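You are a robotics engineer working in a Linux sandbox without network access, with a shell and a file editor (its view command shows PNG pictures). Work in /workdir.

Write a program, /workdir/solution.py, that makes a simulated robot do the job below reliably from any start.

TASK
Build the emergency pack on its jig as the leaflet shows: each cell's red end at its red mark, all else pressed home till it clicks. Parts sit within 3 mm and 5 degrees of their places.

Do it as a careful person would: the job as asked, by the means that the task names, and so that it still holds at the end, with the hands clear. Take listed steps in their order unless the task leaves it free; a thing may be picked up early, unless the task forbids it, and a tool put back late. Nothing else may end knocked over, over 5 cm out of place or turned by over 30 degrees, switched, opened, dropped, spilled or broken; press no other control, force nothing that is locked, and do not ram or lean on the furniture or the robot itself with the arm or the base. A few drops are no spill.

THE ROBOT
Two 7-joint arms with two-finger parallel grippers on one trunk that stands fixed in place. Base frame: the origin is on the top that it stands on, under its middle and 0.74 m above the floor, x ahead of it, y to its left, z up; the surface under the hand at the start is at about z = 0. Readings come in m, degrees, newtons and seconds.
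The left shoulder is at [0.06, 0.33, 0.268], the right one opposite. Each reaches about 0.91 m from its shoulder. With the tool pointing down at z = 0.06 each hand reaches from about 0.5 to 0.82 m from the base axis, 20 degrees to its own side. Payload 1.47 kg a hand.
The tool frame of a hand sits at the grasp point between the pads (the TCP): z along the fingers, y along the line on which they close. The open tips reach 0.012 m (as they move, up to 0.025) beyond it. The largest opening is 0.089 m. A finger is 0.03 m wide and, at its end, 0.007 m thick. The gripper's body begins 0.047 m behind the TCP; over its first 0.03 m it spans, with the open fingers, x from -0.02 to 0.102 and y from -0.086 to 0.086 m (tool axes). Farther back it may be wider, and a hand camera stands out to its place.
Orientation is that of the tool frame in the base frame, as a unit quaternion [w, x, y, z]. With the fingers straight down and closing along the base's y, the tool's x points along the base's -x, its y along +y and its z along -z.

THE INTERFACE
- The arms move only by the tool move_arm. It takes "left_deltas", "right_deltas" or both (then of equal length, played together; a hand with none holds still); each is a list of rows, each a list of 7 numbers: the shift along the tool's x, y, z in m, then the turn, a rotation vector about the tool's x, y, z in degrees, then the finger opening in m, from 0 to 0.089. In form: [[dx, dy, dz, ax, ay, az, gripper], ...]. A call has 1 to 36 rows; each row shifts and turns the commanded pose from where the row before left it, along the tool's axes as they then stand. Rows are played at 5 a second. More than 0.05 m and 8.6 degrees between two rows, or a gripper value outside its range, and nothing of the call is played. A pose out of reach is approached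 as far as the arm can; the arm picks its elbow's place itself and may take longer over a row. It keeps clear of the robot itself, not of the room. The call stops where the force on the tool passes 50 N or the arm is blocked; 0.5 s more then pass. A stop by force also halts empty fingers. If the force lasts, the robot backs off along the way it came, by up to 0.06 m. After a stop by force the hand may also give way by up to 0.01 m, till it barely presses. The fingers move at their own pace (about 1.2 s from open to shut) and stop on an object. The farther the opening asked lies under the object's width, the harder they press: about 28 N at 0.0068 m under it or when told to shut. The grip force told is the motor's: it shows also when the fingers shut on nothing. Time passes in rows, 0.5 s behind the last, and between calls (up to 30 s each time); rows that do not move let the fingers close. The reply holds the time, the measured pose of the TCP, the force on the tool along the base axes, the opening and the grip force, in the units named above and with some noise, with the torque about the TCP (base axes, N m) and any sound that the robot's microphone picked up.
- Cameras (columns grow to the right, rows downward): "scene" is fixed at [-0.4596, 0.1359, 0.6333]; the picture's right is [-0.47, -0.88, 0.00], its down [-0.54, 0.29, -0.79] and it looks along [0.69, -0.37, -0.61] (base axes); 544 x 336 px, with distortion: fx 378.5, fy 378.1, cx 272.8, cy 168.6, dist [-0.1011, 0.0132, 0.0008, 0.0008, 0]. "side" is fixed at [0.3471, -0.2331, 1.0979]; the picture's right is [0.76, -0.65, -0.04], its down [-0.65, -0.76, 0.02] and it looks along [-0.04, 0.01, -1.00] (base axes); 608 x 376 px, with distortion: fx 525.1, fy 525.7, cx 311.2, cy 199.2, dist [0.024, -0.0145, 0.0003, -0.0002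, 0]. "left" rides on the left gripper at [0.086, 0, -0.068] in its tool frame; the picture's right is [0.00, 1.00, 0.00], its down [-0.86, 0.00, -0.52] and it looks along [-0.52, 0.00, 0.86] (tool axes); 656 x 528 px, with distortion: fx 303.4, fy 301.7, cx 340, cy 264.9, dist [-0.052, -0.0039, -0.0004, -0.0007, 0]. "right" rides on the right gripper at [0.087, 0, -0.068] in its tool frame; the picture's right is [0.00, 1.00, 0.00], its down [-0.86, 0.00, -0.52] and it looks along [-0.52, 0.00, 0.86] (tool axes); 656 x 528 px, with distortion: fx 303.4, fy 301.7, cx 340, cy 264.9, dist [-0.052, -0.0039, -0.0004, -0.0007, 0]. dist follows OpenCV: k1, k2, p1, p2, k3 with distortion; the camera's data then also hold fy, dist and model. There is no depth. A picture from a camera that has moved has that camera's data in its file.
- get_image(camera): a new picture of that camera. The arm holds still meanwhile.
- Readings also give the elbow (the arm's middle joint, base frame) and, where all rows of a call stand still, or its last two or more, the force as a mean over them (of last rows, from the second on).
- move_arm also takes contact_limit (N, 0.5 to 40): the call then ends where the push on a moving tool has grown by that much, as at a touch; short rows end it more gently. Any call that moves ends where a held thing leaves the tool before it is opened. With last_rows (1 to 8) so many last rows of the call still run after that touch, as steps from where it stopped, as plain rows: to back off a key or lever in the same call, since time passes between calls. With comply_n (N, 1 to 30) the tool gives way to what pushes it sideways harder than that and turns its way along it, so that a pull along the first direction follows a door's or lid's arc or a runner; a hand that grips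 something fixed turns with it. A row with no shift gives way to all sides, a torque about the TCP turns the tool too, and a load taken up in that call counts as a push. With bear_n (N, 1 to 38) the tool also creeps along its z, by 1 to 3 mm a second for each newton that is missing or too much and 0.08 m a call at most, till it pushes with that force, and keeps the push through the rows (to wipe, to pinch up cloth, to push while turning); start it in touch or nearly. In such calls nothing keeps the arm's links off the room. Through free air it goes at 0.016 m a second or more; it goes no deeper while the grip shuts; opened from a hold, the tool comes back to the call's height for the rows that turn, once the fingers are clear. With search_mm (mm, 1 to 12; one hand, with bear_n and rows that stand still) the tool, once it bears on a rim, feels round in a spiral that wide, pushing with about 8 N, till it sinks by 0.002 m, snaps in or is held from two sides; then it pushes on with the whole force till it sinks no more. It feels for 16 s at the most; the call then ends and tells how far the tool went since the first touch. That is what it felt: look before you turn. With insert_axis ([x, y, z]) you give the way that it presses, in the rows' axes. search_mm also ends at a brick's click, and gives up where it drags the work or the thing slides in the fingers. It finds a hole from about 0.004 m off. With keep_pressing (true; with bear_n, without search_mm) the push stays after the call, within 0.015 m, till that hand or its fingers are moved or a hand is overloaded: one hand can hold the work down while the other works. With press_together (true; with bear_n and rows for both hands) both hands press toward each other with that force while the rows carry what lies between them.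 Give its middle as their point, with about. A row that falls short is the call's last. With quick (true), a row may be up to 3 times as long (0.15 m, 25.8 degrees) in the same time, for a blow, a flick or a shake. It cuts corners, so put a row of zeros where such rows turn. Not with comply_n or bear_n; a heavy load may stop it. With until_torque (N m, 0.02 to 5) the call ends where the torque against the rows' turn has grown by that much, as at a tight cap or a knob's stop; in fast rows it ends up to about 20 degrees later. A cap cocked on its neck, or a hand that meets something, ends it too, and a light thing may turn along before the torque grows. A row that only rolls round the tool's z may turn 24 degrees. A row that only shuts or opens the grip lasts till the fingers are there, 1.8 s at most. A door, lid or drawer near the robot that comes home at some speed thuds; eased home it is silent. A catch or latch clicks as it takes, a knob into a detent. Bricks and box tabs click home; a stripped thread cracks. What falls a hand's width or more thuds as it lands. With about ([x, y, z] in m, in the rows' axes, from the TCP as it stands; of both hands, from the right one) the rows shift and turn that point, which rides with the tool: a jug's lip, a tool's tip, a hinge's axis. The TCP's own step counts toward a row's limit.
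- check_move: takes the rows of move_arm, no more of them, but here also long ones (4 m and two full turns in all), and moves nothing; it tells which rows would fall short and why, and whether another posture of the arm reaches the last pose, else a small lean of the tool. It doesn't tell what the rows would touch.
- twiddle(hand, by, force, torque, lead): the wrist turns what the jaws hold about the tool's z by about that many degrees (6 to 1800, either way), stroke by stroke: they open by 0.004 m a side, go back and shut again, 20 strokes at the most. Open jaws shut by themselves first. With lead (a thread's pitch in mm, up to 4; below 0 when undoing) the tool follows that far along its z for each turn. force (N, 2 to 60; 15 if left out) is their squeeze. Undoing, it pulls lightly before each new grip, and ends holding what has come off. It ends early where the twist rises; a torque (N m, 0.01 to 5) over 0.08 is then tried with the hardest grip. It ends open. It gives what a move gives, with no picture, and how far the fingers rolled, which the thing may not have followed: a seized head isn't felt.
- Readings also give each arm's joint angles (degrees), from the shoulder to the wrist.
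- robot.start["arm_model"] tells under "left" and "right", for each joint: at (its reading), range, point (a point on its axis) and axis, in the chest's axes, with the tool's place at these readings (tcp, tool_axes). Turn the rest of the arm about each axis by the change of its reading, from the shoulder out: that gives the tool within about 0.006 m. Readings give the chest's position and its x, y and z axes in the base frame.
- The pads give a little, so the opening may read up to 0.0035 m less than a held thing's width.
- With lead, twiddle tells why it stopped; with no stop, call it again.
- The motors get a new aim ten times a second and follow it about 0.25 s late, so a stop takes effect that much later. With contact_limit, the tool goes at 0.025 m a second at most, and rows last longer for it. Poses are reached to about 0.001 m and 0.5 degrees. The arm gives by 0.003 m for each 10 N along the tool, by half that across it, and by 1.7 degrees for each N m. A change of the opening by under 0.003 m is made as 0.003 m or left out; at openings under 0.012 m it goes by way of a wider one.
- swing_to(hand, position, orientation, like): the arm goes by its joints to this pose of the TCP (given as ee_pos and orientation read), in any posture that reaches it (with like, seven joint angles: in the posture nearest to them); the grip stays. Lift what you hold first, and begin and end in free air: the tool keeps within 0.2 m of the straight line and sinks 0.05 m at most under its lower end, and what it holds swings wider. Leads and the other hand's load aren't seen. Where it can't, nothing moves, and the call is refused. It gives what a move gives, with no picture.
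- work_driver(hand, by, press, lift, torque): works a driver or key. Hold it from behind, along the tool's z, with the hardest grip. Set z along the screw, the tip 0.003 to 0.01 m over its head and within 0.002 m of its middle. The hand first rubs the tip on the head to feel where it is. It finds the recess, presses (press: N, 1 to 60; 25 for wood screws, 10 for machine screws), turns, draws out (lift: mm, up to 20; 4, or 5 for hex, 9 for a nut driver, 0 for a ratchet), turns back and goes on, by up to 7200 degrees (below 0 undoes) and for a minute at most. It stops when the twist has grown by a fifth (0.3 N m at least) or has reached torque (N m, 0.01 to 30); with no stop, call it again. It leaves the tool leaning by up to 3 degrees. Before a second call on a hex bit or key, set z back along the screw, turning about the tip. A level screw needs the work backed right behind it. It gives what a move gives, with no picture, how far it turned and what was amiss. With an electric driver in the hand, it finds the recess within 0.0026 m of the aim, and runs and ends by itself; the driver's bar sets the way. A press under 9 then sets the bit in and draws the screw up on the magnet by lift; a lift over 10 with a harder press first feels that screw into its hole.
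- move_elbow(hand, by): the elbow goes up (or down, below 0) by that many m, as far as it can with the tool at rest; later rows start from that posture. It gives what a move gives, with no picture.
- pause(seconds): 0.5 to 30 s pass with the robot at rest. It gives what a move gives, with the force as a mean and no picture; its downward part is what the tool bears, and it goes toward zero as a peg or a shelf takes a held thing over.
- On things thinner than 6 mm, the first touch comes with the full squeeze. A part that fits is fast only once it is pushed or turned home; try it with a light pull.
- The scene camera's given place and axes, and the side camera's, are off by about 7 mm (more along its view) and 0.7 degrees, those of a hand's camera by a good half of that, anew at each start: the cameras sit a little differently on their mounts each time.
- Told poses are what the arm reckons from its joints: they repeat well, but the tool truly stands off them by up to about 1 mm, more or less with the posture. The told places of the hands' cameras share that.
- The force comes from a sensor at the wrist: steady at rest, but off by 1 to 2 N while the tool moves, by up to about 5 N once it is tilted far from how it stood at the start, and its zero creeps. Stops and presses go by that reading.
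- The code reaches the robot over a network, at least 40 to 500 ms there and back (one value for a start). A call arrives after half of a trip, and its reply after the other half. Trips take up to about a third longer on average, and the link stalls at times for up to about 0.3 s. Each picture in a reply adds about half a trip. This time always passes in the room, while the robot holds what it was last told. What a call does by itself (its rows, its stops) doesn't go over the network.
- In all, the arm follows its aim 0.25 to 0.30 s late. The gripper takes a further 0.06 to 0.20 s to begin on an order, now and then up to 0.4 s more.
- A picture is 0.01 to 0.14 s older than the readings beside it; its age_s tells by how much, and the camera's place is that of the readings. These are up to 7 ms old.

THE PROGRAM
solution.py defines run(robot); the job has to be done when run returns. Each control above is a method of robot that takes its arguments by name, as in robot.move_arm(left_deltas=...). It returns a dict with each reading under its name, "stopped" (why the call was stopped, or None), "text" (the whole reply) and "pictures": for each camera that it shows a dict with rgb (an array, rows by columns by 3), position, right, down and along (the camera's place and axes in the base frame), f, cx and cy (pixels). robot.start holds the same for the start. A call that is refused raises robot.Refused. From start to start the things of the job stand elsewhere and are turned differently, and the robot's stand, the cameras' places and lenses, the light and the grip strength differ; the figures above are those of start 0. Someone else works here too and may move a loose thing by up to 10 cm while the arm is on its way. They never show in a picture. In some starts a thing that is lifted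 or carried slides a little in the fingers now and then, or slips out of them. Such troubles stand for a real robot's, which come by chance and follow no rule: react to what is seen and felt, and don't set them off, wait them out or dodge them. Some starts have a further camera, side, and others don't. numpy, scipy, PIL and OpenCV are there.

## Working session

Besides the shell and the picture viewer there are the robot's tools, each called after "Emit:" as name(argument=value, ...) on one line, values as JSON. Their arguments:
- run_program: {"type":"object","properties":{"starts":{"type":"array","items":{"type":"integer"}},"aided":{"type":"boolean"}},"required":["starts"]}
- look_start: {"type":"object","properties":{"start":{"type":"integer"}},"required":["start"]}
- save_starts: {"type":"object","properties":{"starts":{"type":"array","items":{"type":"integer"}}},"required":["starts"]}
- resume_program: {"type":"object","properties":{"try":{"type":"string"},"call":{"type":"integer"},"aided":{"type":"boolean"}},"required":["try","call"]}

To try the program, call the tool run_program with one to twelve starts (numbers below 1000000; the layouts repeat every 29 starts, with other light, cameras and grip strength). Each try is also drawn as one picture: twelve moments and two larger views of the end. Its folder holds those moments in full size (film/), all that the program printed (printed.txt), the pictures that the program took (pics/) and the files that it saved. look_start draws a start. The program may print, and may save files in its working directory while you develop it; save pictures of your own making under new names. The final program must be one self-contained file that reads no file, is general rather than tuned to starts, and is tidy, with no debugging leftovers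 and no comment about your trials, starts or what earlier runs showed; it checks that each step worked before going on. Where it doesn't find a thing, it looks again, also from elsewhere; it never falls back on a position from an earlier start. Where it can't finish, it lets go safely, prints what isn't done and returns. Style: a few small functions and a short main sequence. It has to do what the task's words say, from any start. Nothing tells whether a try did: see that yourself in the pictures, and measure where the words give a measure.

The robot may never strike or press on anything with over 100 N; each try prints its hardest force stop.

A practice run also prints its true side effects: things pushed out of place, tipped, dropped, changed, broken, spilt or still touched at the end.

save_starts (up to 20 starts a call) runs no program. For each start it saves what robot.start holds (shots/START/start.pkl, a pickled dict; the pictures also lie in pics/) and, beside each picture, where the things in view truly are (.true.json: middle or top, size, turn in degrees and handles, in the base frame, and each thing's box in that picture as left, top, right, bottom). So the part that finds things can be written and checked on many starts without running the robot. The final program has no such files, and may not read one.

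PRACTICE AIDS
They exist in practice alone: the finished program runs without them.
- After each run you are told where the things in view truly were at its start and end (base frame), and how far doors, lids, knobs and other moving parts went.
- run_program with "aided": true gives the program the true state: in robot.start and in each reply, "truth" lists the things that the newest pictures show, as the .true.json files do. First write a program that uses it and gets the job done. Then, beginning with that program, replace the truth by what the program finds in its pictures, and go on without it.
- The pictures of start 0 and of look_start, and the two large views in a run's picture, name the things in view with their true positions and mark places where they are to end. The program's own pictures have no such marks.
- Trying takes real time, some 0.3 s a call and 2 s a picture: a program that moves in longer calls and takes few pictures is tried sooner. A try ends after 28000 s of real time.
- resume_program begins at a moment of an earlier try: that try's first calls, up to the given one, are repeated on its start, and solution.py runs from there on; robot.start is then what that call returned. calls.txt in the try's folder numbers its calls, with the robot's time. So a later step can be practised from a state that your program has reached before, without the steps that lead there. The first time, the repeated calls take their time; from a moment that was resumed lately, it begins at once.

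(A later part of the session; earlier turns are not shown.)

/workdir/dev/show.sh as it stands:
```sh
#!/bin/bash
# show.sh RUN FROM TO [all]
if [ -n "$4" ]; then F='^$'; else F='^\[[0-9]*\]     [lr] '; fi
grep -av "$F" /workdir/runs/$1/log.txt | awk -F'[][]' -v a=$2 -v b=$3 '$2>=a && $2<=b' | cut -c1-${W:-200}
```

```bash
cd /workdir; grep -a "STATE" runs/039_start172/log.txt; W=230 dev/show.sh 039_start172 215 330
```

```text
[62] STATE 0 case t 111.9 cpu 16.24
[85] STATE 1 board t 145.5 cpu 18.54
[158] STATE 2 fuse t 270.5 cpu 47.74
[250] STATE 3 relay t 416.8 cpu 60.07
[278] STATE 4 green terminal t 459.0 cpu 61.4
[228] things butt(238,205,0.88)
[228] guess fuse:1.55/1/0 butt:1.18/1/0 butt:1.11/0/135 butt:0.98/0/174
[228] plan fuse seat right 0.58 at [238.05 204.94   8.02] pitch -0.0 
[232] over fuse [0.64 0.28] 0.93 [0.9]
[233] truth red fuse [-0.72 -0.49 -0.03] yaw 180.0 179.65 tilt 0
[239] hold [ 0.1  -0.46  0.11] [-0.    0.    0.02] 0.88
[239] parent [-0.02  0.1  -0.27 -0.02 -0.11 -0.07  0.    0.    0.    0.    0.    0.  ] 0.97
[241] aim [-0.66 -0.04 -9.27] [-0.05  0.18  0.01]
[242] touch [ 0.35 -0.12 -5.88]
[243] press 10 [ 0.95  0.19 -3.88] [-0.21  0.5   0.09]
[244] press 17 [ 0.95  0.31 -0.18] [-0.37  0.18  0.09]
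[245] home [ 0.95  0.31 -0.18] [-0.54  0.34  0.09]
[250] sits [-0.81  0.12  0.16  0.07 -0.14 -0.16] [-0.11  0.08  0.16 -0.33  0.76  0.54] 0.93 [0.17]
[250] truth red fuse [-1.04  0.08  0.37] yaw -89.0 -89.58 tilt 0
[250] STATE 3 relay t 416.8 cpu 60.07
[254] things rela(122,41,0.90)
[254] guess rela:1.56/1/0 rela:1.26/1/0 rela:1.25/0/139 rela:1.23/0/139
[254] plan relay seat right 1.62 at [120.94  39.81   8.38] pitch -12.0 
[258] over relay [0.23 1.01] 0.76 [0.96]
[259] truth blue relay [ 0.19 -1.    0.62] yaw -41.0 -40.58 tilt 0
[264] hold [ 0.    0.1  -0.27] [ 0.    0.   -0.08] 0.7
[264] parent [ 0.42  0.32 -0.08 -0.07 -0.09  0.01  0.    0.    0.    0.    0.    0.  ] 0.91
[266] aim [-1.46 -0.15 -9.06] [ 0.04 -0.17 -0.02]
[267] touch [-0.98 -0.16 -6.82]
[268] press 10 [ 0.16 -0.86 -5.84] [ 0.14 -0.63 -0.14]
[269] press 17 [ 0.72 -1.06 -4.63] [ 0.14 -0.74 -0.14]
[270] press 17 [ 0.74 -1.06 -4.53] [ 0.14 -0.74 -0.14]
[271] press 24 [ 0.82 -0.96 -3.73] [ 0.26 -0.98 -0.16]
[272] press 30 [ 1.71 -0.77 -0.04] [ 0.7  -0.74 -0.32]
[273] home [ 1.4  -0.57 -0.07] [ 0.83 -0.4  -0.21]
[278] sits [ 0.1  -0.88  0.14  0.08  0.02 -0.01] [-0.08  0.01  0.68 -0.09  0.05 -0.16] 0.94 [0.13]
[278] truth blue relay [-0.54 -1.09  1.02] yaw -90.0 -89.58 tilt 0
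[278] STATE 4 green terminal t 459.0 cpu 61.4
[284] things cell(-73,638,0.52) lens(124,265,0.81)
[284] guess gree:1.49/0/-89 gree:1.27/0/-178 gree:1.19/0/92 lens:1.11/1/0
[284] plan green terminal move left 0.61 at [121.27 265.47   6.5 ] pitch -40.0 [218.92 115.92   6.5 ]
[287] over green terminal [0.28 1.86] 0.74 [0.6]
[288] truth green lamp terminal [-0.35  0.73  0.5 ] yaw -86.0 -87.46 tilt 90
[291] FAILURE 2 the fingers did not close on the green terminal
[292] REFUSED it found no way there; nothing moved [ 50.   -9.7   0.3 168.   -1.8  61.7  -1. ] [ 50.1  -22.09   0.35 166.45  -1.49  75.64  -1.44]
[292] REFUSED it found no way there; nothing moved [ 50.   -9.7   0.3 168.   -1.8  61.7  -1. ] [ 50.1  -22.09   0.35 166.45  -1.49  75.64  -1.44]
[292] REFUSED it found no way there; nothing moved [ 50.   -9.7   0.3 168.   -1.8  61.7  -1. ] [ 50.1  -22.09   0.35 166.45  -1.49  75.64  -1.44]
[292] REFUSED it found no way there; nothing moved [ 50.   -9.7   0.3 168.   -1.8  61.7  -1. ] [ 50.1  -22.09   0.35 166.45  -1.49  75.64  -1.44]
[292] REFUSED it found no way there; nothing moved [ 50.   -9.7   0.3 168.   -1.8  61.7  -1. ] [ 50.1  -22.09   0.35 166.45  -1.49  75.64  -1.44]
[292] REFUSED it found no way there; nothing moved [ 50.   -9.7   0.3 168.   -1.8  61.7  -1. ] [ 50.1  -22.09   0.35 166.45  -1.49  75.64  -1.44]
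[292] REFUSED it found no way there; nothing moved [ 50.   -9.7   0.3 168.   -1.8  61.7  -1. ] [ 50.1  -22.09   0.35 166.45  -1.49  75.64  -1.44]
[292] REFUSED it found no way there; nothing moved [ 50.   -9.7   0.3 168.   -1.8  61.7  -1. ] [ 50.1  -22.09   0.35 166.45  -1.49  75.64  -1.44]
[292] REFUSED it found no way there; nothing moved [ 50.   -9.7   0.3 168.   -1.8  61.7  -1. ] [ 50.1  -22.09   0.35 166.45  -1.49  75.64  -1.44]
[292] REFUSED it found no way there; nothing moved [ 50.   -9.7   0.3 168.   -1.8  61.7  -1. ] [ 50.1  -22.09   0.35 166.45  -1.49  75.64  -1.44]
[292] REFUSED it found no way there; nothing moved [ 50.   -9.7   0.3 168.   -1.8  61.7  -1. ] [ 50.1  -22.09   0.35 166.45  -1.49  75.64  -1.44]
[292] REFUSED it found no way there; nothing moved [ 50.   -9.7   0.3 168.   -1.8  61.7  -1. ] [ 50.1  -22.09   0.35 166.45  -1.49  75.64  -1.44]
[292] REFUSED it found no way there; nothing moved [ 50.   -9.7   0.3 168.   -1.8  61.7  -1. ] [ 50.1  -22.09   0.35 166.45  -1.49  75.64  -1.44]
[292] REFUSED it found no way there; nothing moved [ 50.   -9.7   0.3 168.   -1.8  61.7  -1. ] [ 50.1  -22.09   0.35 166.45  -1.49  75.64  -1.44]
[292] REFUSED it found no way there; nothing moved [ 50.   -9.7   0.3 168.   -1.8  61.7  -1. ] [ 50.1  -22.09   0.35 166.45  -1.49  75.64  -1.44]
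[292] REFUSED it found no way there; nothing moved [ 50.   -9.7   0.3 168.   -1.8  61.7  -1. ] [ 50.1  -22.09   0.35 166.45  -1.49  75.64  -1.44]
[292] REFUSED it found no way there; nothing moved [ 50.   -9.7   0.3 168.   -1.8  61.7  -1. ] [ 50.1  -22.09   0.35 166.45  -1.49  75.64  -1.44]
[292] REFUSED it found no way there; nothing moved [ 50.   -9.7   0.3 168.   -1.8  61.7  -1. ] [ 50.1  -22.09   0.35 166.45  -1.49  75.64  -1.44]
[292] REFUSED it found no way there; nothing moved [ 50.   -9.7   0.3 168.   -1.8  61.7  -1. ] [ 50.1  -22.09   0.35 166.45  -1.49  75.64  -1.44]
[292] REFUSED it found no way there; nothing moved [ 50.   -9.7   0.3 168.   -1.8  61.7  -1. ] [ 50.1  -22.09   0.35 166.45  -1.49  75.64  -1.44]
[292] REFUSED it found no way there; nothing moved [ 50.   -9.7   0.3 168.   -1.8  61.7  -1. ] [ 50.1  -22.09   0.35 166.45  -1.49  75.64  -1.44]
[292] REFUSED it found no way there; nothing moved [ 50.   -9.7   0.3 168.   -1.8  61.7  -1. ] [ 50.1  -22.09   0.35 166.45  -1.49  75.64  -1.44]
[292] REFUSED it found no way there; nothing moved [ 50.   -9.7   0.3 168.   -1.8  61.7  -1. ] [ 50.1  -22.09   0.35 166.45  -1.49  75.64  -1.44]
[292] REFUSED it found no way there; nothing moved [ 50.   -9.7   0.3 168.   -1.8  61.7  -1. ] [ 50.1  -22.09   0.35 166.45  -1.49  75.64  -1.44]
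[292] REFUSED it found no way there; nothing moved [ 50.   -9.7   0.3 168.   -1.8  61.7  -1. ] [ 50.1  -22.09   0.35 166.45  -1.49  75.64  -1.44]
[292] REFUSED it found no way there; nothing moved [ 50.   -9.7   0.3 168.   -1.8  61.7  -1. ] [ 50.1  -22.09   0.35 166.45  -1.49  75.64  -1.44]
[292] REFUSED it found no way there; nothing moved [ 50.   -9.7   0.3 168.   -1.8  61.7  -1. ] [ 50.1  -22.09   0.35 166.45  -1.49  75.64  -1.44]
[292] REFUSED it found no way there; nothing moved [ 50.   -9.7   0.3 168.   -1.8  61.7  -1. ] [ 50.1  -22.09   0.35 166.45  -1.49  75.64  -1.44]
[292] REFUSED it found no way there; nothing moved [ 50.   -9.7   0.3 168.   -1.8  61.7  -1. ] [ 50.1  -22.09   0.35 166.45  -1.49  75.64  -1.44]
[292] REFUSED it found no way there; nothing moved [ 50.   -9.7   0.3 168.   -1.8  61.7  -1. ] [ 50.1  -22.09   0.35 166.45  -1.49  75.64  -1.44]
[292] REFUSED it found no way there; nothing moved [ 50.   -9.7   0.3 168.   -1.8  61.7  -1. ] [ 50.1  -22.09   0.35 166.45  -1.49  75.64  -1.44]
[292] REFUSED it found no way there; nothing moved [ 50.   -9.7   0.3 168.   -1.8  61.7  -1. ] [ 50.1  -22.09   0.35 166.45  -1.49  75.64  -1.44]
[292] REFUSED it found no way there; nothing moved [ 50.   -9.7   0.3 168.   -1.8  61.7  -1. ] [ 50.1  -22.09   0.35 166.45  -1.49  75.64  -1.44]
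[292] REFUSED it found no way there; nothing moved [ 50.   -9.7   0.3 168.   -1.8  61.7  -1. ] [ 50.1  -22.09   0.35 166.45  -1.49  75.64  -1.44]
[292] REFUSED it found no way there; nothing moved [ 50.   -9.7   0.3 168.   -1.8  61.7  -1. ] [ 50.1  -22.09   0.35 166.45  -1.49  75.64  -1.44]
[292] REFUSED it found no way there; nothing moved [ 50.   -9.7   0.3 168.   -1.8  61.7  -1. ] [ 50.1  -22.09   0.35 166.45  -1.49  75.64  -1.44]
[292] REFUSED it found no way there; nothing moved [ 50.   -9.7   0.3 168.   -1.8  61.7  -1. ] [ 50.1  -22.09   0.35 166.45  -1.49  75.64  -1.44]
[292] REFUSED it found no way there; nothing moved [ 50.   -9.7   0.3 168.   -1.8  61.7  -1. ] [ 50.1  -22.09   0.35 166.45  -1.49  75.64  -1.44]
[292] REFUSED it found no way there; nothing moved [ 50.   -9.7   0.3 168.   -1.8  61.7  -1. ] [ 50.1  -22.09   0.35 166.45  -1.49  75.64  -1.44]
[292] REFUSED it found no way there; nothing moved [ 50.   -9.7   0.3 168.   -1.8  61.7  -1. ] [ 50.1  -22.09   0.35 166.45  -1.49  75.64  -1.44]
[292] REFUSED it found no way there; nothing moved [ 50.   -9.7   0.3 168.   -1.8  61.7  -1. ] [ 50.1  -22.09   0.35 166.45  -1.49  75.64  -1.44]
[292] REFUSED it found no way there; nothing moved [ 50.   -9.7   0.3 168.   -1.8  61.7  -1. ] [ 50.1  -22.09   0.35 166.45  -1.49  75.64  -1.44]
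[292] REFUSED it found no way there; nothing moved [ 50.   -9.7   0.3 168.   -1.8  61.7  -1. ] [ 50.1  -22.09   0.35 166.45  -1.49  75.64  -1.44]
[292] REFUSED it found no way there; nothing moved [ 50.   -9.7   0.3 168.   -1.8  61.7  -1. ] [ 50.1  -22.09   0.35 166.45  -1.49  75.64  -1.44]
[292] REFUSED it found no way there; nothing moved [ 50.   -9.7   0.3 168.   -1.8  61.7  -1. ] [ 50.1  -22.09   0.35 166.45  -1.49  75.64  -1.44]
[292] REFUSED it found no way there; nothing moved [ 50.   -9.7   0.3 168.   -1.8  61.7  -1. ] [ 50.1  -22.09   0.35 166.45  -1.49  75.64  -1.44]
[292] REFUSED it found no way there; nothing moved [ 50.   -9.7   0.3 168.   -1.8  61.7  -1. ] [ 50.1  -22.09   0.35 166.45  -1.49  75.64  -1.44]
[292] REFUSED it found no way there; nothing moved [ 50.   -9.7   0.3 168.   -1.8  61.7  -1. ] [ 50.1  -22.09   0.35 166.45  -1.49  75.64  -1.44]
[292] REFUSED it found no way there; nothing moved [ 50.   -9.7   0.3 168.   -1.8  61.7  -1. ] [ 50.1  -22.09   0.35 166.45  -1.49  75.64  -1.44]
[292] REFUSED it found no way there; nothing moved [ 50.   -9.7   0.3 168.   -1.8  61.7  -1. ] [ 50.1  -22.09   0.35 166.45  -1.49  75.64  -1.44]
[292] REFUSED it found no way there; nothing moved [ 50.   -9.7   0.3 168.   -1.8  61.7  -1. ] [ 50.1  -22.09   0.35 166.45  -1.49  75.64  -1.44]
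[292] REFUSED it found no way there; nothing moved [ 50.   -9.7   0.3 168.   -1.8  61.7  -1. ] [ 50.1  -22.09   0.35 166.45  -1.49  75.64  -1.44]
[292] REFUSED it found no way there; nothing moved [ 50.   -9.7   0.3 168.   -1.8  61.7  -1. ] [ 50.1  -22.09   0.35 166.45  -1.49  75.64  -1.44]
[292] REFUSED it found no way there; nothing moved [ 50.   -9.7   0.3 168.   -1.8  61.7  -1. ] [ 50.1  -22.09   0.35 166.45  -1.49  75.64  -1.44]
[292] REFUSED it found no way there; nothing moved [ 50.   -9.7   0.3 168.   -1.8  61.7  -1. ] [ 50.1  -22.09   0.35 166.45  -1.49  75.64  -1.44]
[292] REFUSED it found no way there; nothing moved [ 50.   -9.7   0.3 168.   -1.8  61.7  -1. ] [ 50.1  -22.09   0.35 166.45  -1.49  75.64  -1.44]
[292] REFUSED it found no way there; nothing moved [ 50.   -9.7   0.3 168.   -1.8  61.7  -1. ] [ 50.1  -22.09   0.35 166.45  -1.49  75.64  -1.44]
[292] REFUSED it found no way there; nothing moved [ 50.   -9.7   0.3 168.   -1.8  61.7  -1. ] [ 50.1  -22.09   0.35 166.45  -1.49  75.64  -1.44]
[292] REFUSED it found no way there; nothing moved [ 50.   -9.7   0.3 168.   -1.8  61.7  -1. ] [ 50.1  -22.09   0.35 166.45  -1.49  75.64  -1.44]
[292] REFUSED it found no way there; nothing moved [ 50.   -9.7   0.3 168.   -1.8  61.7  -1. ] [ 50.1  -22.09   0.35 166.45  -1.49  75.64  -1.44]
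[292] REFUSED it found no way there; nothing moved [ 50.   -9.7   0.3 168.   -1.8  61.7  -1. ] [ 50.1  -22.09   0.35 166.45  -1.49  75.64  -1.44]
[292] REFUSED it found no way there; nothing moved [ 50.   -9.7   0.3 168.   -1.8  61.7  -1. ] [ 50.1  -22.09   0.35 166.45  -1.49  75.64  -1.44]
[292] REFUSED it found no way there; nothing moved [ 50.   -9.7   0.3 168.   -1.8  61.7  -1. ] [ 50.1  -22.09   0.35 166.45  -1.49  75.64  -1.44]
[292] REFUSED it found no way there; nothing moved [ 50.   -9.7   0.3 168.   -1.8  61.7  -1. ] [ 50.1  -22.09   0.35 166.45  -1.49  75.64  -1.44]
[292] REFUSED it found no way there; nothing moved [ 50.   -9.7   0.3 168.   -1.8  61.7  -1. ] [ 50.1  -22.09   0.35 166.45  -1.49  75.64  -1.44]
[292] REFUSED it found no way there; nothing moved [ 50.   -9.7   0.3 168.   -1.8  61.7  -1. ] [ 50.1  -22.09   0.35 166.45  -1.49  75.64  -1.44]
[292] REFUSED it found no way there; nothing moved [ 50.   -9.7   0.3 168.   -1.8  61.7  -1. ] [ 50.1  -22.09   0.35 166.45  -1.49  75.64  -1.44]
[292] REFUSED it found no way there; nothing moved [ 50.   -9.7   0.3 168.   -1.8  61.7  -1. ] [ 50.1  -22.09   0.35 166.45  -1.49  75.64  -1.44]
[292] REFUSED it found no way there; nothing moved [ 50.   -9.7   0.3 168.   -1.8  61.7  -1. ] [ 50.1  -22.09   0.35 166.45  -1.49  75.64  -1.44]
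[292] REFUSED it found no way there; nothing moved [ 50.   -9.7   0.3 168.   -1.8  61.7  -1. ] [ 50.1  -22.09   0.35 166.45  -1.49  75.64  -1.44]
[292] REFUSED it found no way there; nothing moved [ 50.   -9.7   0.3 168.   -1.8  61.7  -1. ] [ 50.1  -22.09   0.35 166.45  -1.49  75.64  -1.44]
[292] REFUSED it found no way there; nothing moved [ 50.   -9.7   0.3 168.   -1.8  61.7  -1. ] [ 50.1  -22.09   0.35 166.45  -1.49  75.64  -1.44]
[292] REFUSED it found no way there; nothing moved [ 50.   -9.7   0.3 168.   -1.8  61.7  -1. ] [ 50.1  -22.09   0.35 166.45  -1.49  75.64  -1.44]
[292] REFUSED it found no way there; nothing moved [ 50.   -9.7   0.3 168.   -1.8  61.7  -1. ] [ 50.1  -22.09   0.35 166.45  -1.49  75.64  -1.44]
[292] REFUSED it found no way there; nothing moved [ 50.   -9.7   0.3 168.   -1.8  61.7  -1. ] [ 50.1  -22.09   0.35 166.45  -1.49  75.64  -1.44]
[292] REFUSED it found no way there; nothing moved [ 50.   -9.7   0.3 168.   -1.8  61.7  -1. ] [ 50.1  -22.09   0.35 166.45  -1.49  75.64  -1.44]
[292] REFUSED it found no way there; nothing moved [ 50.   -9.7   0.3 168.   -1.8  61.7  -1. ] [ 50.1  -22.09   0.35 166.45  -1.49  75.64  -1.44]
[292] REFUSED it found no way there; nothing moved [ 50.   -9.7   0.3 168.   -1.8  61.7  -1. ] [ 50.1  -22.09   0.35 166.45  -1.49  75.64  -1.44]
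[292] REFUSED it found no way there; nothing moved [ 50.   -9.7   0.3 168.   -1.8  61.7  -1. ] [ 50.1  -22.09   0.35 166.45  -1.49  75.64  -1.44]
[292] REFUSED it found no way there; nothing moved [ 50.   -9.7   0.3 168.   -1.8  61.7  -1. ] [ 50.1  -22.09   0.35 166.45  -1.49  75.64  -1.44]
[292] REFUSED it found no way there; nothing moved [ 50.   -9.7   0.3 168.   -1.8  61.7  -1. ] [ 50.1  -22.09   0.35 166.45  -1.49  75.64  -1.44]
[292] REFUSED it found no way there; nothing moved [ 50.   -9.7   0.3 168.   -1.8  61.7  -1. ] [ 50.1  -22.09   0.35 166.45  -1.49  75.64  -1.44]
[292] REFUSED it found no way there; nothing moved [ 50.   -9.7   0.3 168.   -1.8  61.7  -1. ] [ 50.1  -22.09   0.35 166.45  -1.49  75.64  -1.44]
[292] REFUSED it found no way there; nothing moved [ 50.   -9.7   0.3 168.   -1.8  61.7  -1. ] [ 50.1  -22.09   0.35 166.45  -1.49  75.64  -1.44]
[292] REFUSED it found no way there; nothing moved [ 50.   -9.7   0.3 168.   -1.8  61.7  -1. ] [ 50.1  -22.09   0.35 166.45  -1.49  75.64  -1.44]
[292] REFUSED it found no way there; nothing moved [ 50.   -9.7   0.3 168.   -1.8  61.7  -1. ] [ 50.1  -22.09   0.35 166.45  -1.49  75.64  -1.44]
< truncated lines 132-224 >
...o way there; nothing moved [ 50.   -9.7   0.3 168.   -1.8  61.7  -1. ] [ 50.1  -22.09   0.35 166.45  -1.49  75.64  -1.44]
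[292] REFUSED it found no way there; nothing moved [ 50.   -9.7   0.3 168.   -1.8  61.7  -1. ] [ 50.1  -22.09   0.35 166.45  -1.49  75.64  -1.44]
[292] REFUSED it found no way there; nothing moved [ 50.   -9.7   0.3 168.   -1.8  61.7  -1. ] [ 50.1  -22.09   0.35 166.45  -1.49  75.64  -1.44]
[292] REFUSED it found no way there; nothing moved [ 50.   -9.7   0.3 168.   -1.8  61.7  -1. ] [ 50.1  -22.09   0.35 166.45  -1.49  75.64  -1.44]
[292] REFUSED it found no way there; nothing moved [ 50.   -9.7   0.3 168.   -1.8  61.7  -1. ] [ 50.1  -22.09   0.35 166.45  -1.49  75.64  -1.44]
[292] REFUSED it found no way there; nothing moved [ 50.   -9.7   0.3 168.   -1.8  61.7  -1. ] [ 50.1  -22.09   0.35 166.45  -1.49  75.64  -1.44]
[292] REFUSED it found no way there; nothing moved [ 50.   -9.7   0.3 168.   -1.8  61.7  -1. ] [ 50.1  -22.09   0.35 166.45  -1.49  75.64  -1.44]
[292] REFUSED it found no way there; nothing moved [ 50.   -9.7   0.3 168.   -1.8  61.7  -1. ] [ 50.1  -22.09   0.35 166.45  -1.49  75.64  -1.44]
[292] REFUSED it found no way there; nothing moved [ 50.   -9.7   0.3 168.   -1.8  61.7  -1. ] [ 50.1  -22.09   0.35 166.45  -1.49  75.64  -1.44]
[292] REFUSED it found no way there; nothing moved [ 50.   -9.7   0.3 168.   -1.8  61.7  -1. ] [ 50.1  -22.09   0.35 166.45  -1.49  75.64  -1.44]
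[292] REFUSED it found no way there; nothing moved [ 50.   -9.7   0.3 168.   -1.8  61.7  -1. ] [ 50.1  -22.09   0.35 166.45  -1.49  75.64  -1.44]
[292] REFUSED it found no way there; nothing moved [ 50.   -9.7   0.3 168.   -1.8  61.7  -1. ] [ 50.1  -22.09   0.35 166.45  -1.49  75.64  -1.44]
[292] REFUSED it found no way there; nothing moved [ 50.   -9.7   0.3 168.   -1.8  61.7  -1. ] [ 50.1  -22.09   0.35 166.45  -1.49  75.64  -1.44]
[292] REFUSED it found no way there; nothing moved [ 50.   -9.7   0.3 168.   -1.8  61.7  -1. ] [ 50.1  -22.09   0.35 166.45  -1.49  75.64  -1.44]
[292] REFUSED it found no way there; nothing moved [ 50.   -9.7   0.3 168.   -1.8  61.7  -1. ] [ 50.1  -22.09   0.35 166.45  -1.49  75.64  -1.44]
[292] REFUSED it found no way there; nothing moved [ 50.   -9.7   0.3 168.   -1.8  61.7  -1. ] [ 50.1  -22.09   0.35 166.45  -1.49  75.64  -1.44]
[292] REFUSED it found no way there; nothing moved [ 50.   -9.7   0.3 168.   -1.8  61.7  -1. ] [ 50.1  -22.09   0.35 166.45  -1.49  75.64  -1.44]
[292] REFUSED it found no way there; nothing moved [ 50.   -9.7   0.3 168.   -1.8  61.7  -1. ] [ 50.1  -22.09   0.35 166.45  -1.49  75.64  -1.44]
[292] REFUSED it found no way there; nothing moved [ 50.   -9.7   0.3 168.   -1.8  61.7  -1. ] [ 50.1  -22.09   0.35 166.45  -1.49  75.64  -1.44]
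[292] REFUSED it found no way there; nothing moved [ 50.   -9.7   0.3 168.   -1.8  61.7  -1. ] [ 50.1  -22.09   0.35 166.45  -1.49  75.64  -1.44]
[292] REFUSED it found no way there; nothing moved [ 50.   -9.7   0.3 168.   -1.8  61.7  -1. ] [ 50.1  -22.09   0.35 166.45  -1.49  75.64  -1.44]
[292] REFUSED it found no way there; nothing moved [ 50.   -9.7   0.3 168.   -1.8  61.7  -1. ] [ 50.1  -22.09   0.35 166.45  -1.49  75.64  -1.44]
[292] REFUSED it found no way there; nothing moved [ 50.   -9.7   0.3 168.   -1.8  61.7  -1. ] [ 50.1  -22.09   0.35 166.45  -1.49  75.64  -1.44]
[292] REFUSED it found no way there; nothing moved [ 50.   -9.7   0.3 168.   -1.8  61.7  -1. ] [ 50.1  -22.09   0.35 166.45  -1.49  75.64  -1.44]
[292] REFUSED it found no way there; nothing moved [ 50.   -9.7   0.3 168.   -1.8  61.7  -1. ] [ 50.1  -22.09   0.35 166.45  -1.49  75.64  -1.44]
[292] REFUSED it found no way there; nothing moved [ 50.   -9.7   0.3 168.   -1.8  61.7  -1. ] [ 50.1  -22.09   0.35 166.45  -1.49  75.64  -1.44]
[292] REFUSED it found no way there; nothing moved [ 50.   -9.7   0.3 168.   -1.8  61.7  -1. ] [ 50.1  -22.09   0.35 166.45  -1.49  75.64  -1.44]
[292] REFUSED it found no way there; nothing moved [ 50.   -9.7   0.3 168.   -1.8  61.7  -1. ] [ 50.1  -22.09   0.35 166.45  -1.49  75.64  -1.44]
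[292] REFUSED it found no way there; nothing moved [ 50.   -9.7   0.3 168.   -1.8  61.7  -1. ] [ 50.1  -22.09   0.35 166.45  -1.49  75.64  -1.44]
[292] REFUSED it found no way there; nothing moved [ 50.   -9.7   0.3 168.   -1.8  61.7  -1. ] [ 50.1  -22.09   0.35 166.45  -1.49  75.64  -1.44]
[292] REFUSED it found no way there; nothing moved [ 50.   -9.7   0.3 168.   -1.8  61.7  -1. ] [ 50.1  -22.09   0.35 166.45  -1.49  75.64  -1.44]
[292] REFUSED it found no way there; nothing moved [ 50.   -9.7   0.3 168.   -1.8  61.7  -1. ] [ 50.1  -22.09   0.35 166.45  -1.49  75.64  -1.44]
[292] REFUSED it found no way there; nothing moved [ 50.   -9.7   0.3 168.   -1.8  61.7  -1. ] [ 50.1  -22.09   0.35 166.45  -1.49  75.64  -1.44]
[292] REFUSED it found no way there; nothing moved [ 50.   -9.7   0.3 168.   -1.8  61.7  -1. ] [ 50.1  -22.09   0.35 166.45  -1.49  75.64  -1.44]
[292] REFUSED it found no way there; nothing moved [ 50.   -9.7   0.3 168.   -1.8  61.7  -1. ] [ 50.1  -22.09   0.35 166.45  -1.49  75.64  -1.44]
[292] REFUSED it found no way there; nothing moved [ 50.   -9.7   0.3 168.   -1.8  61.7  -1. ] [ 50.1  -22.09   0.35 166.45  -1.49  75.64  -1.44]
[292] REFUSED it found no way there; nothing moved [ 50.   -9.7   0.3 168.   -1.8  61.7  -1. ] [ 50.1  -22.09   0.35 166.45  -1.49  75.64  -1.44]
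[292] REFUSED it found no way there; nothing moved [ 50.   -9.7   0.3 168.   -1.8  61.7  -1. ] [ 50.1  -22.09   0.35 166.45  -1.49  75.64  -1.44]
[292] REFUSED it found no way there; nothing moved [ 50.   -9.7   0.3 168.   -1.8  61.7  -1. ] [ 50.1  -22.09   0.35 166.45  -1.49  75.64  -1.44]
[292] REFUSED it found no way there; nothing moved [ 50.   -9.7   0.3 168.   -1.8  61.7  -1. ] [ 50.1  -22.09   0.35 166.45  -1.49  75.64  -1.44]
[292] REFUSED it found no way there; nothing moved [ 50.   -9.7   0.3 168.   -1.8  61.7  -1. ] [ 50.1  -22.09   0.35 166.45  -1.49  75.64  -1.44]
[292] REFUSED it found no way there; nothing moved [ 50.   -9.7   0.3 168.   -1.8  61.7  -1. ] [ 50.1  -22.09   0.35 166.45  -1.49  75.64  -1.44]
[292] REFUSED it found no way there; nothing moved [ 50.   -9.7   0.3 168.   -1.8  61.7  -1. ] [ 50.1  -22.09   0.35 166.45  -1.49  75.64  -1.44]
[292] REFUSED it found no way there; nothing moved [ 50.   -9.7   0.3 168.   -1.8  61.7  -1. ] [ 50.1  -22.09   0.35 166.45  -1.49  75.64  -1.44]
[292] REFUSED it found no way there; nothing moved [ 50.   -9.7   0.3 168.   -1.8  61.7  -1. ] [ 50.1  -22.09   0.35 166.45  -1.49  75.64  -1.44]
[292] REFUSED it found no way there; nothing moved [ 50.   -9.7   0.3 168.   -1.8  61.7  -1. ] [ 50.1  -22.09   0.35 166.45  -1.49  75.64  -1.44]
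[292] REFUSED it found no way there; nothing moved [ 50.   -9.7   0.3 168.   -1.8  61.7  -1. ] [ 50.1  -22.09   0.35 166.45  -1.49  75.64  -1.44]
[292] REFUSED it found no way there; nothing moved [ 50.   -9.7   0.3 168.   -1.8  61.7  -1. ] [ 50.1  -22.09   0.35 166.45  -1.49  75.64  -1.44]
[292] REFUSED it found no way there; nothing moved [ 50.   -9.7   0.3 168.   -1.8  61.7  -1. ] [ 50.1  -22.09   0.35 166.45  -1.49  75.64  -1.44]
[292] REFUSED it found no way there; nothing moved [ 50.   -9.7   0.3 168.   -1.8  61.7  -1. ] [ 50.1  -22.09   0.35 166.45  -1.49  75.64  -1.44]
[292] REFUSED it found no way there; nothing moved [ 50.   -9.7   0.3 168.   -1.8  61.7  -1. ] [ 50.1  -22.09   0.35 166.45  -1.49  75.64  -1.44]
[292] REFUSED it found no way there; nothing moved [ 50.   -9.7   0.3 168.   -1.8  61.7  -1. ] [ 50.1  -22.09   0.35 166.45  -1.49  75.64  -1.44]
[292] REFUSED it found no way there; nothing moved [ 50.   -9.7   0.3 168.   -1.8  61.7  -1. ] [ 50.1  -22.09   0.35 166.45  -1.49  75.64  -1.44]
[292] REFUSED it found no way there; nothing moved [ 50.   -9.7   0.3 168.   -1.8  61.7  -1. ] [ 50.1  -22.09   0.35 166.45  -1.49  75.64  -1.44]
[292] REFUSED it found no way there; nothing moved [ 50.   -9.7   0.3 168.   -1.8  61.7  -1. ] [ 50.1  -22.09   0.35 166.45  -1.49  75.64  -1.44]
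[292] REFUSED it found no way there; nothing moved [ 50.   -9.7   0.3 168.   -1.8  61.7  -1. ] [ 50.1  -22.09   0.35 166.45  -1.49  75.64  -1.44]
[292] REFUSED it found no way there; nothing moved [ 50.   -9.7   0.3 168.   -1.8  61.7  -1. ] [ 50.1  -22.09   0.35 166.45  -1.49  75.64  -1.44]
[292] REFUSED it found no way there; nothing moved [ 50.   -9.7   0.3 168.   -1.8  61.7  -1. ] [ 50.1  -22.09   0.35 166.45  -1.49  75.64  -1.44]
[292] REFUSED it found no way there; nothing moved [ 50.   -9.7   0.3 168.   -1.8  61.7  -1. ] [ 50.1  -22.09   0.35 166.45  -1.49  75.64  -1.44]
[292] REFUSED it found no way there; nothing moved [ 50.   -9.7   0.3 168.   -1.8  61.7  -1. ] [ 50.1  -22.09   0.35 166.45  -1.49  75.64  -1.44]
[292] REFUSED it found no way there; nothing moved [ 50.   -9.7   0.3 168.   -1.8  61.7  -1. ] [ 50.1  -22.09   0.35 166.45  -1.49  75.64  -1.44]
[292] REFUSED it found no way there; nothing moved [ 50.   -9.7   0.3 168.   -1.8  61.7  -1. ] [ 50.1  -22.09   0.35 166.45  -1.49  75.64  -1.44]
[292] REFUSED it found no way there; nothing moved [ 50.   -9.7   0.3 168.   -1.8  61.7  -1. ] [ 50.1  -22.09   0.35 166.45  -1.49  75.64  -1.44]
[292] REFUSED it found no way there; nothing moved [ 50.   -9.7   0.3 168.   -1.8  61.7  -1. ] [ 50.1  -22.09   0.35 166.45  -1.49  75.64  -1.44]
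[292] REFUSED it found no way there; nothing moved [ 50.   -9.7   0.3 168.   -1.8  61.7  -1. ] [ 50.1  -22.09   0.35 166.45  -1.49  75.64  -1.44]
[292] REFUSED it found no way there; nothing moved [ 50.   -9.7   0.3 168.   -1.8  61.7  -1. ] [ 50.1  -22.09   0.35 166.45  -1.49  75.64  -1.44]
[292] REFUSED it found no way there; nothing moved [ 50.   -9.7   0.3 168.   -1.8  61.7  -1. ] [ 50.1  -22.09   0.35 166.45  -1.49  75.64  -1.44]
[292] REFUSED it found no way there; nothing moved [ 50.   -9.7   0.3 168.   -1.8  61.7  -1. ] [ 50.1  -22.09   0.35 166.45  -1.49  75.64  -1.44]
[292] REFUSED it found no way there; nothing moved [ 50.   -9.7   0.3 168.   -1.8  61.7  -1. ] [ 50.1  -22.09   0.35 166.45  -1.49  75.64  -1.44]
[292] REFUSED it found no way there; nothing moved [ 50.   -9.7   0.3 168.   -1.8  61.7  -1. ] [ 50.1  -22.09   0.35 166.45  -1.49  75.64  -1.44]
[292] REFUSED it found no way there; nothing moved [ 50.   -9.7   0.3 168.   -1.8  61.7  -1. ] [ 50.1  -22.09   0.35 166.45  -1.49  75.64  -1.44]
[292] REFUSED it found no way there; nothing moved [ 50.   -9.7   0.3 168.   -1.8  61.7  -1. ] [ 50.1  -22.09   0.35 166.45  -1.49  75.64  -1.44]
[292] REFUSED it found no way there; nothing moved [ 50.   -9.7   0.3 168.   -1.8  61.7  -1. ] [ 50.1  -22.09   0.35 166.45  -1.49  75.64  -1.44]
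[292] REFUSED it found no way there; nothing moved [ 50.   -9.7   0.3 168.   -1.8  61.7  -1. ] [ 50.1  -22.09   0.35 166.45  -1.49  75.64  -1.44]
[292] REFUSED it found no way there; nothing moved [ 50.   -9.7   0.3 168.   -1.8  61.7  -1. ] [ 50.1  -22.09   0.35 166.45  -1.49  75.64  -1.44]
[292] REFUSED it found no way there; nothing moved [ 50.   -9.7   0.3 168.   -1.8  61.7  -1. ] [ 50.1  -22.09   0.35 166.45  -1.49  75.64  -1.44]
[292] REFUSED it found no way there; nothing moved [ 50.   -9.7   0.3 168.   -1.8  61.7  -1. ] [ 50.1  -22.09   0.35 166.45  -1.49  75.64  -1.44]
[292] REFUSED it found no way there; nothing moved [ 50.   -9.7   0.3 168.   -1.8  61.7  -1. ] [ 50.1  -22.09   0.35 166.45  -1.49  75.64  -1.44]
[292] REFUSED it found no way there; nothing moved [ 50.   -9.7   0.3 168.   -1.8  61.7  -1. ] [ 50.1  -22.09   0.35 166.45  -1.49  75.64  -1.44]
[292] REFUSED it found no way there; nothing moved [ 50.   -9.7   0.3 168.   -1.8  61.7  -1. ] [ 50.1  -22.09   0.35 166.45  -1.49  75.64  -1.44]
[292] REFUSED it found no way there; nothing moved [ 50.   -9.7   0.3 168.   -1.8  61.7  -1. ] [ 50.1  -22.09   0.35 166.45  -1.49  75.64  -1.44]
[292] REFUSED it found no way there; nothing moved [ 50.   -9.7   0.3 168.   -1.8  61.7  -1. ] [ 50.1  -22.09   0.35 166.45  -1.49  75.64  -1.44]
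[292] REFUSED it found no way there; nothing moved [ 50.   -9.7   0.3 168.   -1.8  61.7  -1. ] [ 50.1  -22.09   0.35 166.45  -1.49  75.64  -1.44]
[292] REFUSED it found no way there; nothing moved [ 50.   -9.7   0.3 168.   -1.8  61.7  -1. ] [ 50.1  -22.09   0.35 166.45  -1.49  75.64  -1.44]
[292] REFUSED it found no way there; nothing moved [ 50.   -9.7   0.3 168.   -1.8  61.7  -1. ] [ 50.1  -22.09   0.35 166.45  -1.49  75.64  -1.44]
[292] REFUSED it found no way there; nothing moved [ 50.   -9.7   0.3 168.   -1.8  61.7  -1. ] [ 50.1  -22.09   0.35 166.45  -1.49  75.64  -1.44]
[292] REFUSED it found no way there; nothing moved [ 50.   -9.7   0.3 168.   -1.8  61.7  -1. ] [ 50.1  -22.09   0.35 166.45  -1.49  75.64  -1.44]
[292] REFUSED it found no way there; nothing moved [ 50.   -9.7   0.3 168.   -1.8  61.7  -1. ] [ 50.1  -22.09   0.35 166.45  -1.49  75.64  -1.44]
[299] things gree(118,265,0.79)
[303] things lens(120,265,0.75)
[303] guess gree:1.42/0/-92 gree:1.17/0/179 gree:1.12/0/89 lens:1.07/0/73
[303] plan green terminal move right 1.13 at [119.28 267.33   6.5 ] pitch -40.0 [189.36 125.62   6.5 ]
[305] REFUSED it found no way there; nothing moved [ 78.3  15.2  -1.4 125.3  74.4  27.4  72. ] [ 74.36  31.17  -0.46 109.16  63.14  42.25  62.04]
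[306] REFUSED it found no way there; nothing moved [ 76.5  23.3  -1.2 117.   68.5  35.1  67.4] [ 74.36  31.17  -0.46 109.16  63.14  42.25  62.04]
[306] FAILURE 3 the right arm was refused: it found no way there; nothing moved
[309] things lens(120,266,0.75)
[309] guess gree:1.65/0/-93 gree:1.20/0/178 gree:1.13/0/88 lens:1.05/0/72
[309] plan green terminal move right 1.26 at [119.27 266.95   6.5 ] pitch -40.0 [220.53 144.4    6.5 ]
[310] REFUSED it found no way there; nothing moved [ 78.6  24.2   1.6 118.8  79.7  24.3  68. ] [ 79.68  26.86  -0.04 116.93  80.52  26.4   65.03]
[310] FAILURE 4 the right arm was refused: it found no way there; nothing moved
[318] things gree(118,268,0.90)
[320] things lens(120,268,0.75)
[320] guess gree:1.46/0/-94 gree:1.41/0/177 gree:1.23/0/176 gree:1.21/0/86
[322] guess gree:1.57/0/-93 gree:1.32/0/177 gree:1.09/0/87 lens:1.08/1/0
[322] plan green terminal move left 1.86 at [118.74 268.35   6.5 ] pitch 60.0 [518.51 416.64   6.5 ]
[324] REFUSED it found no way there; nothing moved [ -28.9   39.2   72.5  129.6  -17.9  101.4 -150.5] [ -39.61   36.8    73.45  151.59  -23.61   85.64 -149.95]
[325] REFUSED it found no way there; nothing moved [ -34.2   38.1   73.   140.4  -20.7   93.7 -150.1] [ -39.61   36.8    73.45  151.59  -23.61   85.64 -149.95]
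[325] FAILURE 5 the left arm was refused: it found no way there; nothing moved
[329] REFUSED it found no way there; nothing moved [  39.7  -14.1    0.4  123.1    0.2   70.8 -150.8] [ 29.09 -21.4    0.01 167.9    6.09  73.25   5.23]
[330] REFUSED it found no way there; nothing moved [ 32.2 -17.9   2.4 145.5   3.7  72.  -73.1] [ 29.09 -21.4    0.01 167.9    6.09  73.25   5.23]
```

```bash
cd /workdir; grep -a "STATE" runs/039_start147/log.txt | tail -2; W=230 dev/show.sh 039_start147 400 470
```

```text
[332] STATE 6 cord grip t 538.1 cpu 38.85
[403] STATE 7 cord grip t 651.3 cpu 43.89
[400] top height 0.9
[403] STATE 7 cord grip t 651.3 cpu 43.89
[407] things cord(158,307,1.03)
[407] guess cord:1.94/0/159 cord:1.94/0/-21 cord:1.64/0/68 cord:1.63/0/-112
[408] REFUSED it found no way there; nothing moved [ 51.8  -8.5  -1.2 145.4  -0.5  43.   63.2] [74.16 49.38  0.18 71.   25.71 68.89 62.92]
[409] REFUSED it found no way there; nothing moved [ 61.3  20.5   1.3 108.2  11.9  55.9  63.6] [74.16 49.38  0.18 71.   25.71 68.89 62.92]
[410] REFUSED it found no way there; nothing moved [66.8 35.1  1.9 89.4 18.2 62.4 63.6] [74.16 49.38  0.18 71.   25.71 68.89 62.92]
[411] REFUSED it found no way there; nothing moved [71.  42.3  0.3 80.  22.3 65.9 63.2] [74.16 49.38  0.18 71.   25.71 68.89 62.92]
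[414] guess cord:1.94/0/159 cord:1.94/0/-21 cord:1.66/0/-112 cord:1.66/0/68
[415] REFUSED it found no way there; nothing moved [ 51.9  -8.4  -1.2 145.4  -0.5  43.2  63.5] [74.18 49.4   0.18 70.97 25.71 68.89 62.95]
[416] REFUSED it found no way there; nothing moved [ 61.7  20.5   1.  108.2  12.   56.   63.5] [74.18 49.4   0.18 70.97 25.71 68.89 62.95]
[417] REFUSED it found no way there; nothing moved [67.1 34.7  1.5 90.  18.3 62.  63.4] [74.18 49.4   0.18 70.97 25.71 68.89 62.95]
[418] REFUSED it found no way there; nothing moved [70.9 42.2  0.3 80.2 22.3 65.7 63.2] [74.18 49.4   0.18 70.97 25.71 68.89 62.95]
[420] guess cord:2.34/0/159 cord:1.75/0/-21 cord:1.46/0/68 cord:1.46/0/-112
[420] plan cord grip move right 0.92 at [157.36 306.77   6.  ] pitch -30.0 [227.75 185.23   6.  ]
[421] REFUSED it found no way there; nothing moved [66.8 45.2  0.8 81.8 45.  64.  62.8] [72.41 44.02 -0.18 84.02 37.02 56.34 70.9 ]
[421] FAILURE 1 the right arm was refused: it found no way there; nothing moved
[426] things cord(158,307,1.03)
[426] guess cord:2.17/0/159 cord:1.97/0/-21 cord:1.60/0/-111 cord:1.60/0/69
[426] plan cord grip move right 1.04 at [157.6  306.72   6.  ] pitch 50.0 [286.41 175.95   6.  ]
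[431] REFUSED it found no way there; nothing moved [  63.7   47.2   -3.1   79.3   54.8   73.6 -124.2] [  65.49   49.51    0.1    80.78   55.67   67.64 -124.58]
[431] FAILURE 2 the right arm was refused: it found no way there; nothing moved
[434] things cord(157,307,1.03)
[434] guess cord:2.09/0/159 cord:1.89/0/-21 cord:1.79/0/-111 cord:1.78/0/69
[434] plan cord grip move left 1.52 at [157.33 306.81   6.  ] pitch -40.0 [343.41 278.43   6.  ]
[437] REFUSED it found no way there; nothing moved [-30.8 -21.9   0.6 107.9   0.2  94.2  -0.3] [ 17.73 -15.65   0.05 166.36  -2.05  69.26  -1.58]
[438] REFUSED it found no way there; nothing moved [ -6.8 -18.9   0.4 137.1  -0.9  81.7  -1. ] [ 17.73 -15.65   0.05 166.36  -2.05  69.26  -1.58]
[439] REFUSED it found no way there; nothing moved [  4.9 -17.3   0.7 151.7  -1.5  75.6  -1.3] [ 17.73 -15.65   0.05 166.36  -2.05  69.26  -1.58]
[440] REFUSED it found no way there; nothing moved [ 11.  -16.6   0.7 159.   -1.8  72.5  -1.5] [ 17.73 -15.65   0.05 166.36  -2.05  69.26  -1.58]
[440] FAILURE 3 the left arm was refused: it found no way there; nothing moved
[451]   stray 0 [353.56  66.19  22.5 ] [ 0.  0. -0.] -0.19 0.0
[451]   stray 1 [353.56  66.19  25.7 ] [ 0.  0. -0.] -0.21 0.0
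[451]   stray 2 [353.56  66.19  28.9 ] [ 0.  0. -0.] -0.21 0.0
[451]   stray 3 [157.37 307.2    7.42] [ -30.31 -145.01   -7.1 ] 0.74 0.45
[451]   stray 4 [157.52 306.3    6.04] [90.59 32.01 75.64] 0.76 0.46
[451]   stray 5 [157.75 307.14   6.83] [ 59.26 -83.39  47.98] 0.76 0.63
[451]   stray 6 [157.63 306.84   6.58] [-84.74 126.12  23.83] 0.69 0.58
[451]   stray 7 [157.61 306.79   6.62] [ 17.86 -28.19  65.89] 0.7 0.57
[451]   stray 8 [158.36 306.86   6.8 ] [164.32 -36.56 -50.45] 0.66 0.38
[451] located cord grip [157.75 307.14   6.83] from seat [-241.98 -182.76   -5.98] [ 59.26 -83.39  47.98] 1.07 False
[451] truth cord grip [-0.75 -0.14 -0.83] yaw 159.0 178.09 tilt 90
[455] things cord(157,307,1.03)
[455] guess cord:1.96/0/159 cord:1.96/0/-21 cord:1.61/0/69 cord:1.61/0/-111
[457] guess cord:1.97/0/-21 cord:1.97/0/159 cord:1.61/0/-111 cord:1.59/0/69
[461] guess cord:2.22/0/159 cord:1.63/0/-21 cord:1.41/0/69 cord:1.25/0/-111
[461] plan cord grip move right 1.58 at [157.31 306.85   6.  ] pitch 50.0 [434.32 251.99   6.  ]
[464] REFUSED it found no way there; nothing moved [  59.8   67.6    4.4   42.8   40.2   94.  -120.9] [  64.84   63.88    0.21   54.3    45.15   87.06 -125.04]
[464] FAILURE 4 the right arm was refused: it found no way there; nothing moved
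[468] things cord(156,306,1.03)
[468] guess cord:2.14/0/159 cord:1.94/0/-21 cord:1.62/0/-112 cord:1.62/0/68
[468] plan cord grip move right 2.35 at [157.17 306.74   6.  ] pitch -40.0 [193.18  71.28   6.  ]
```

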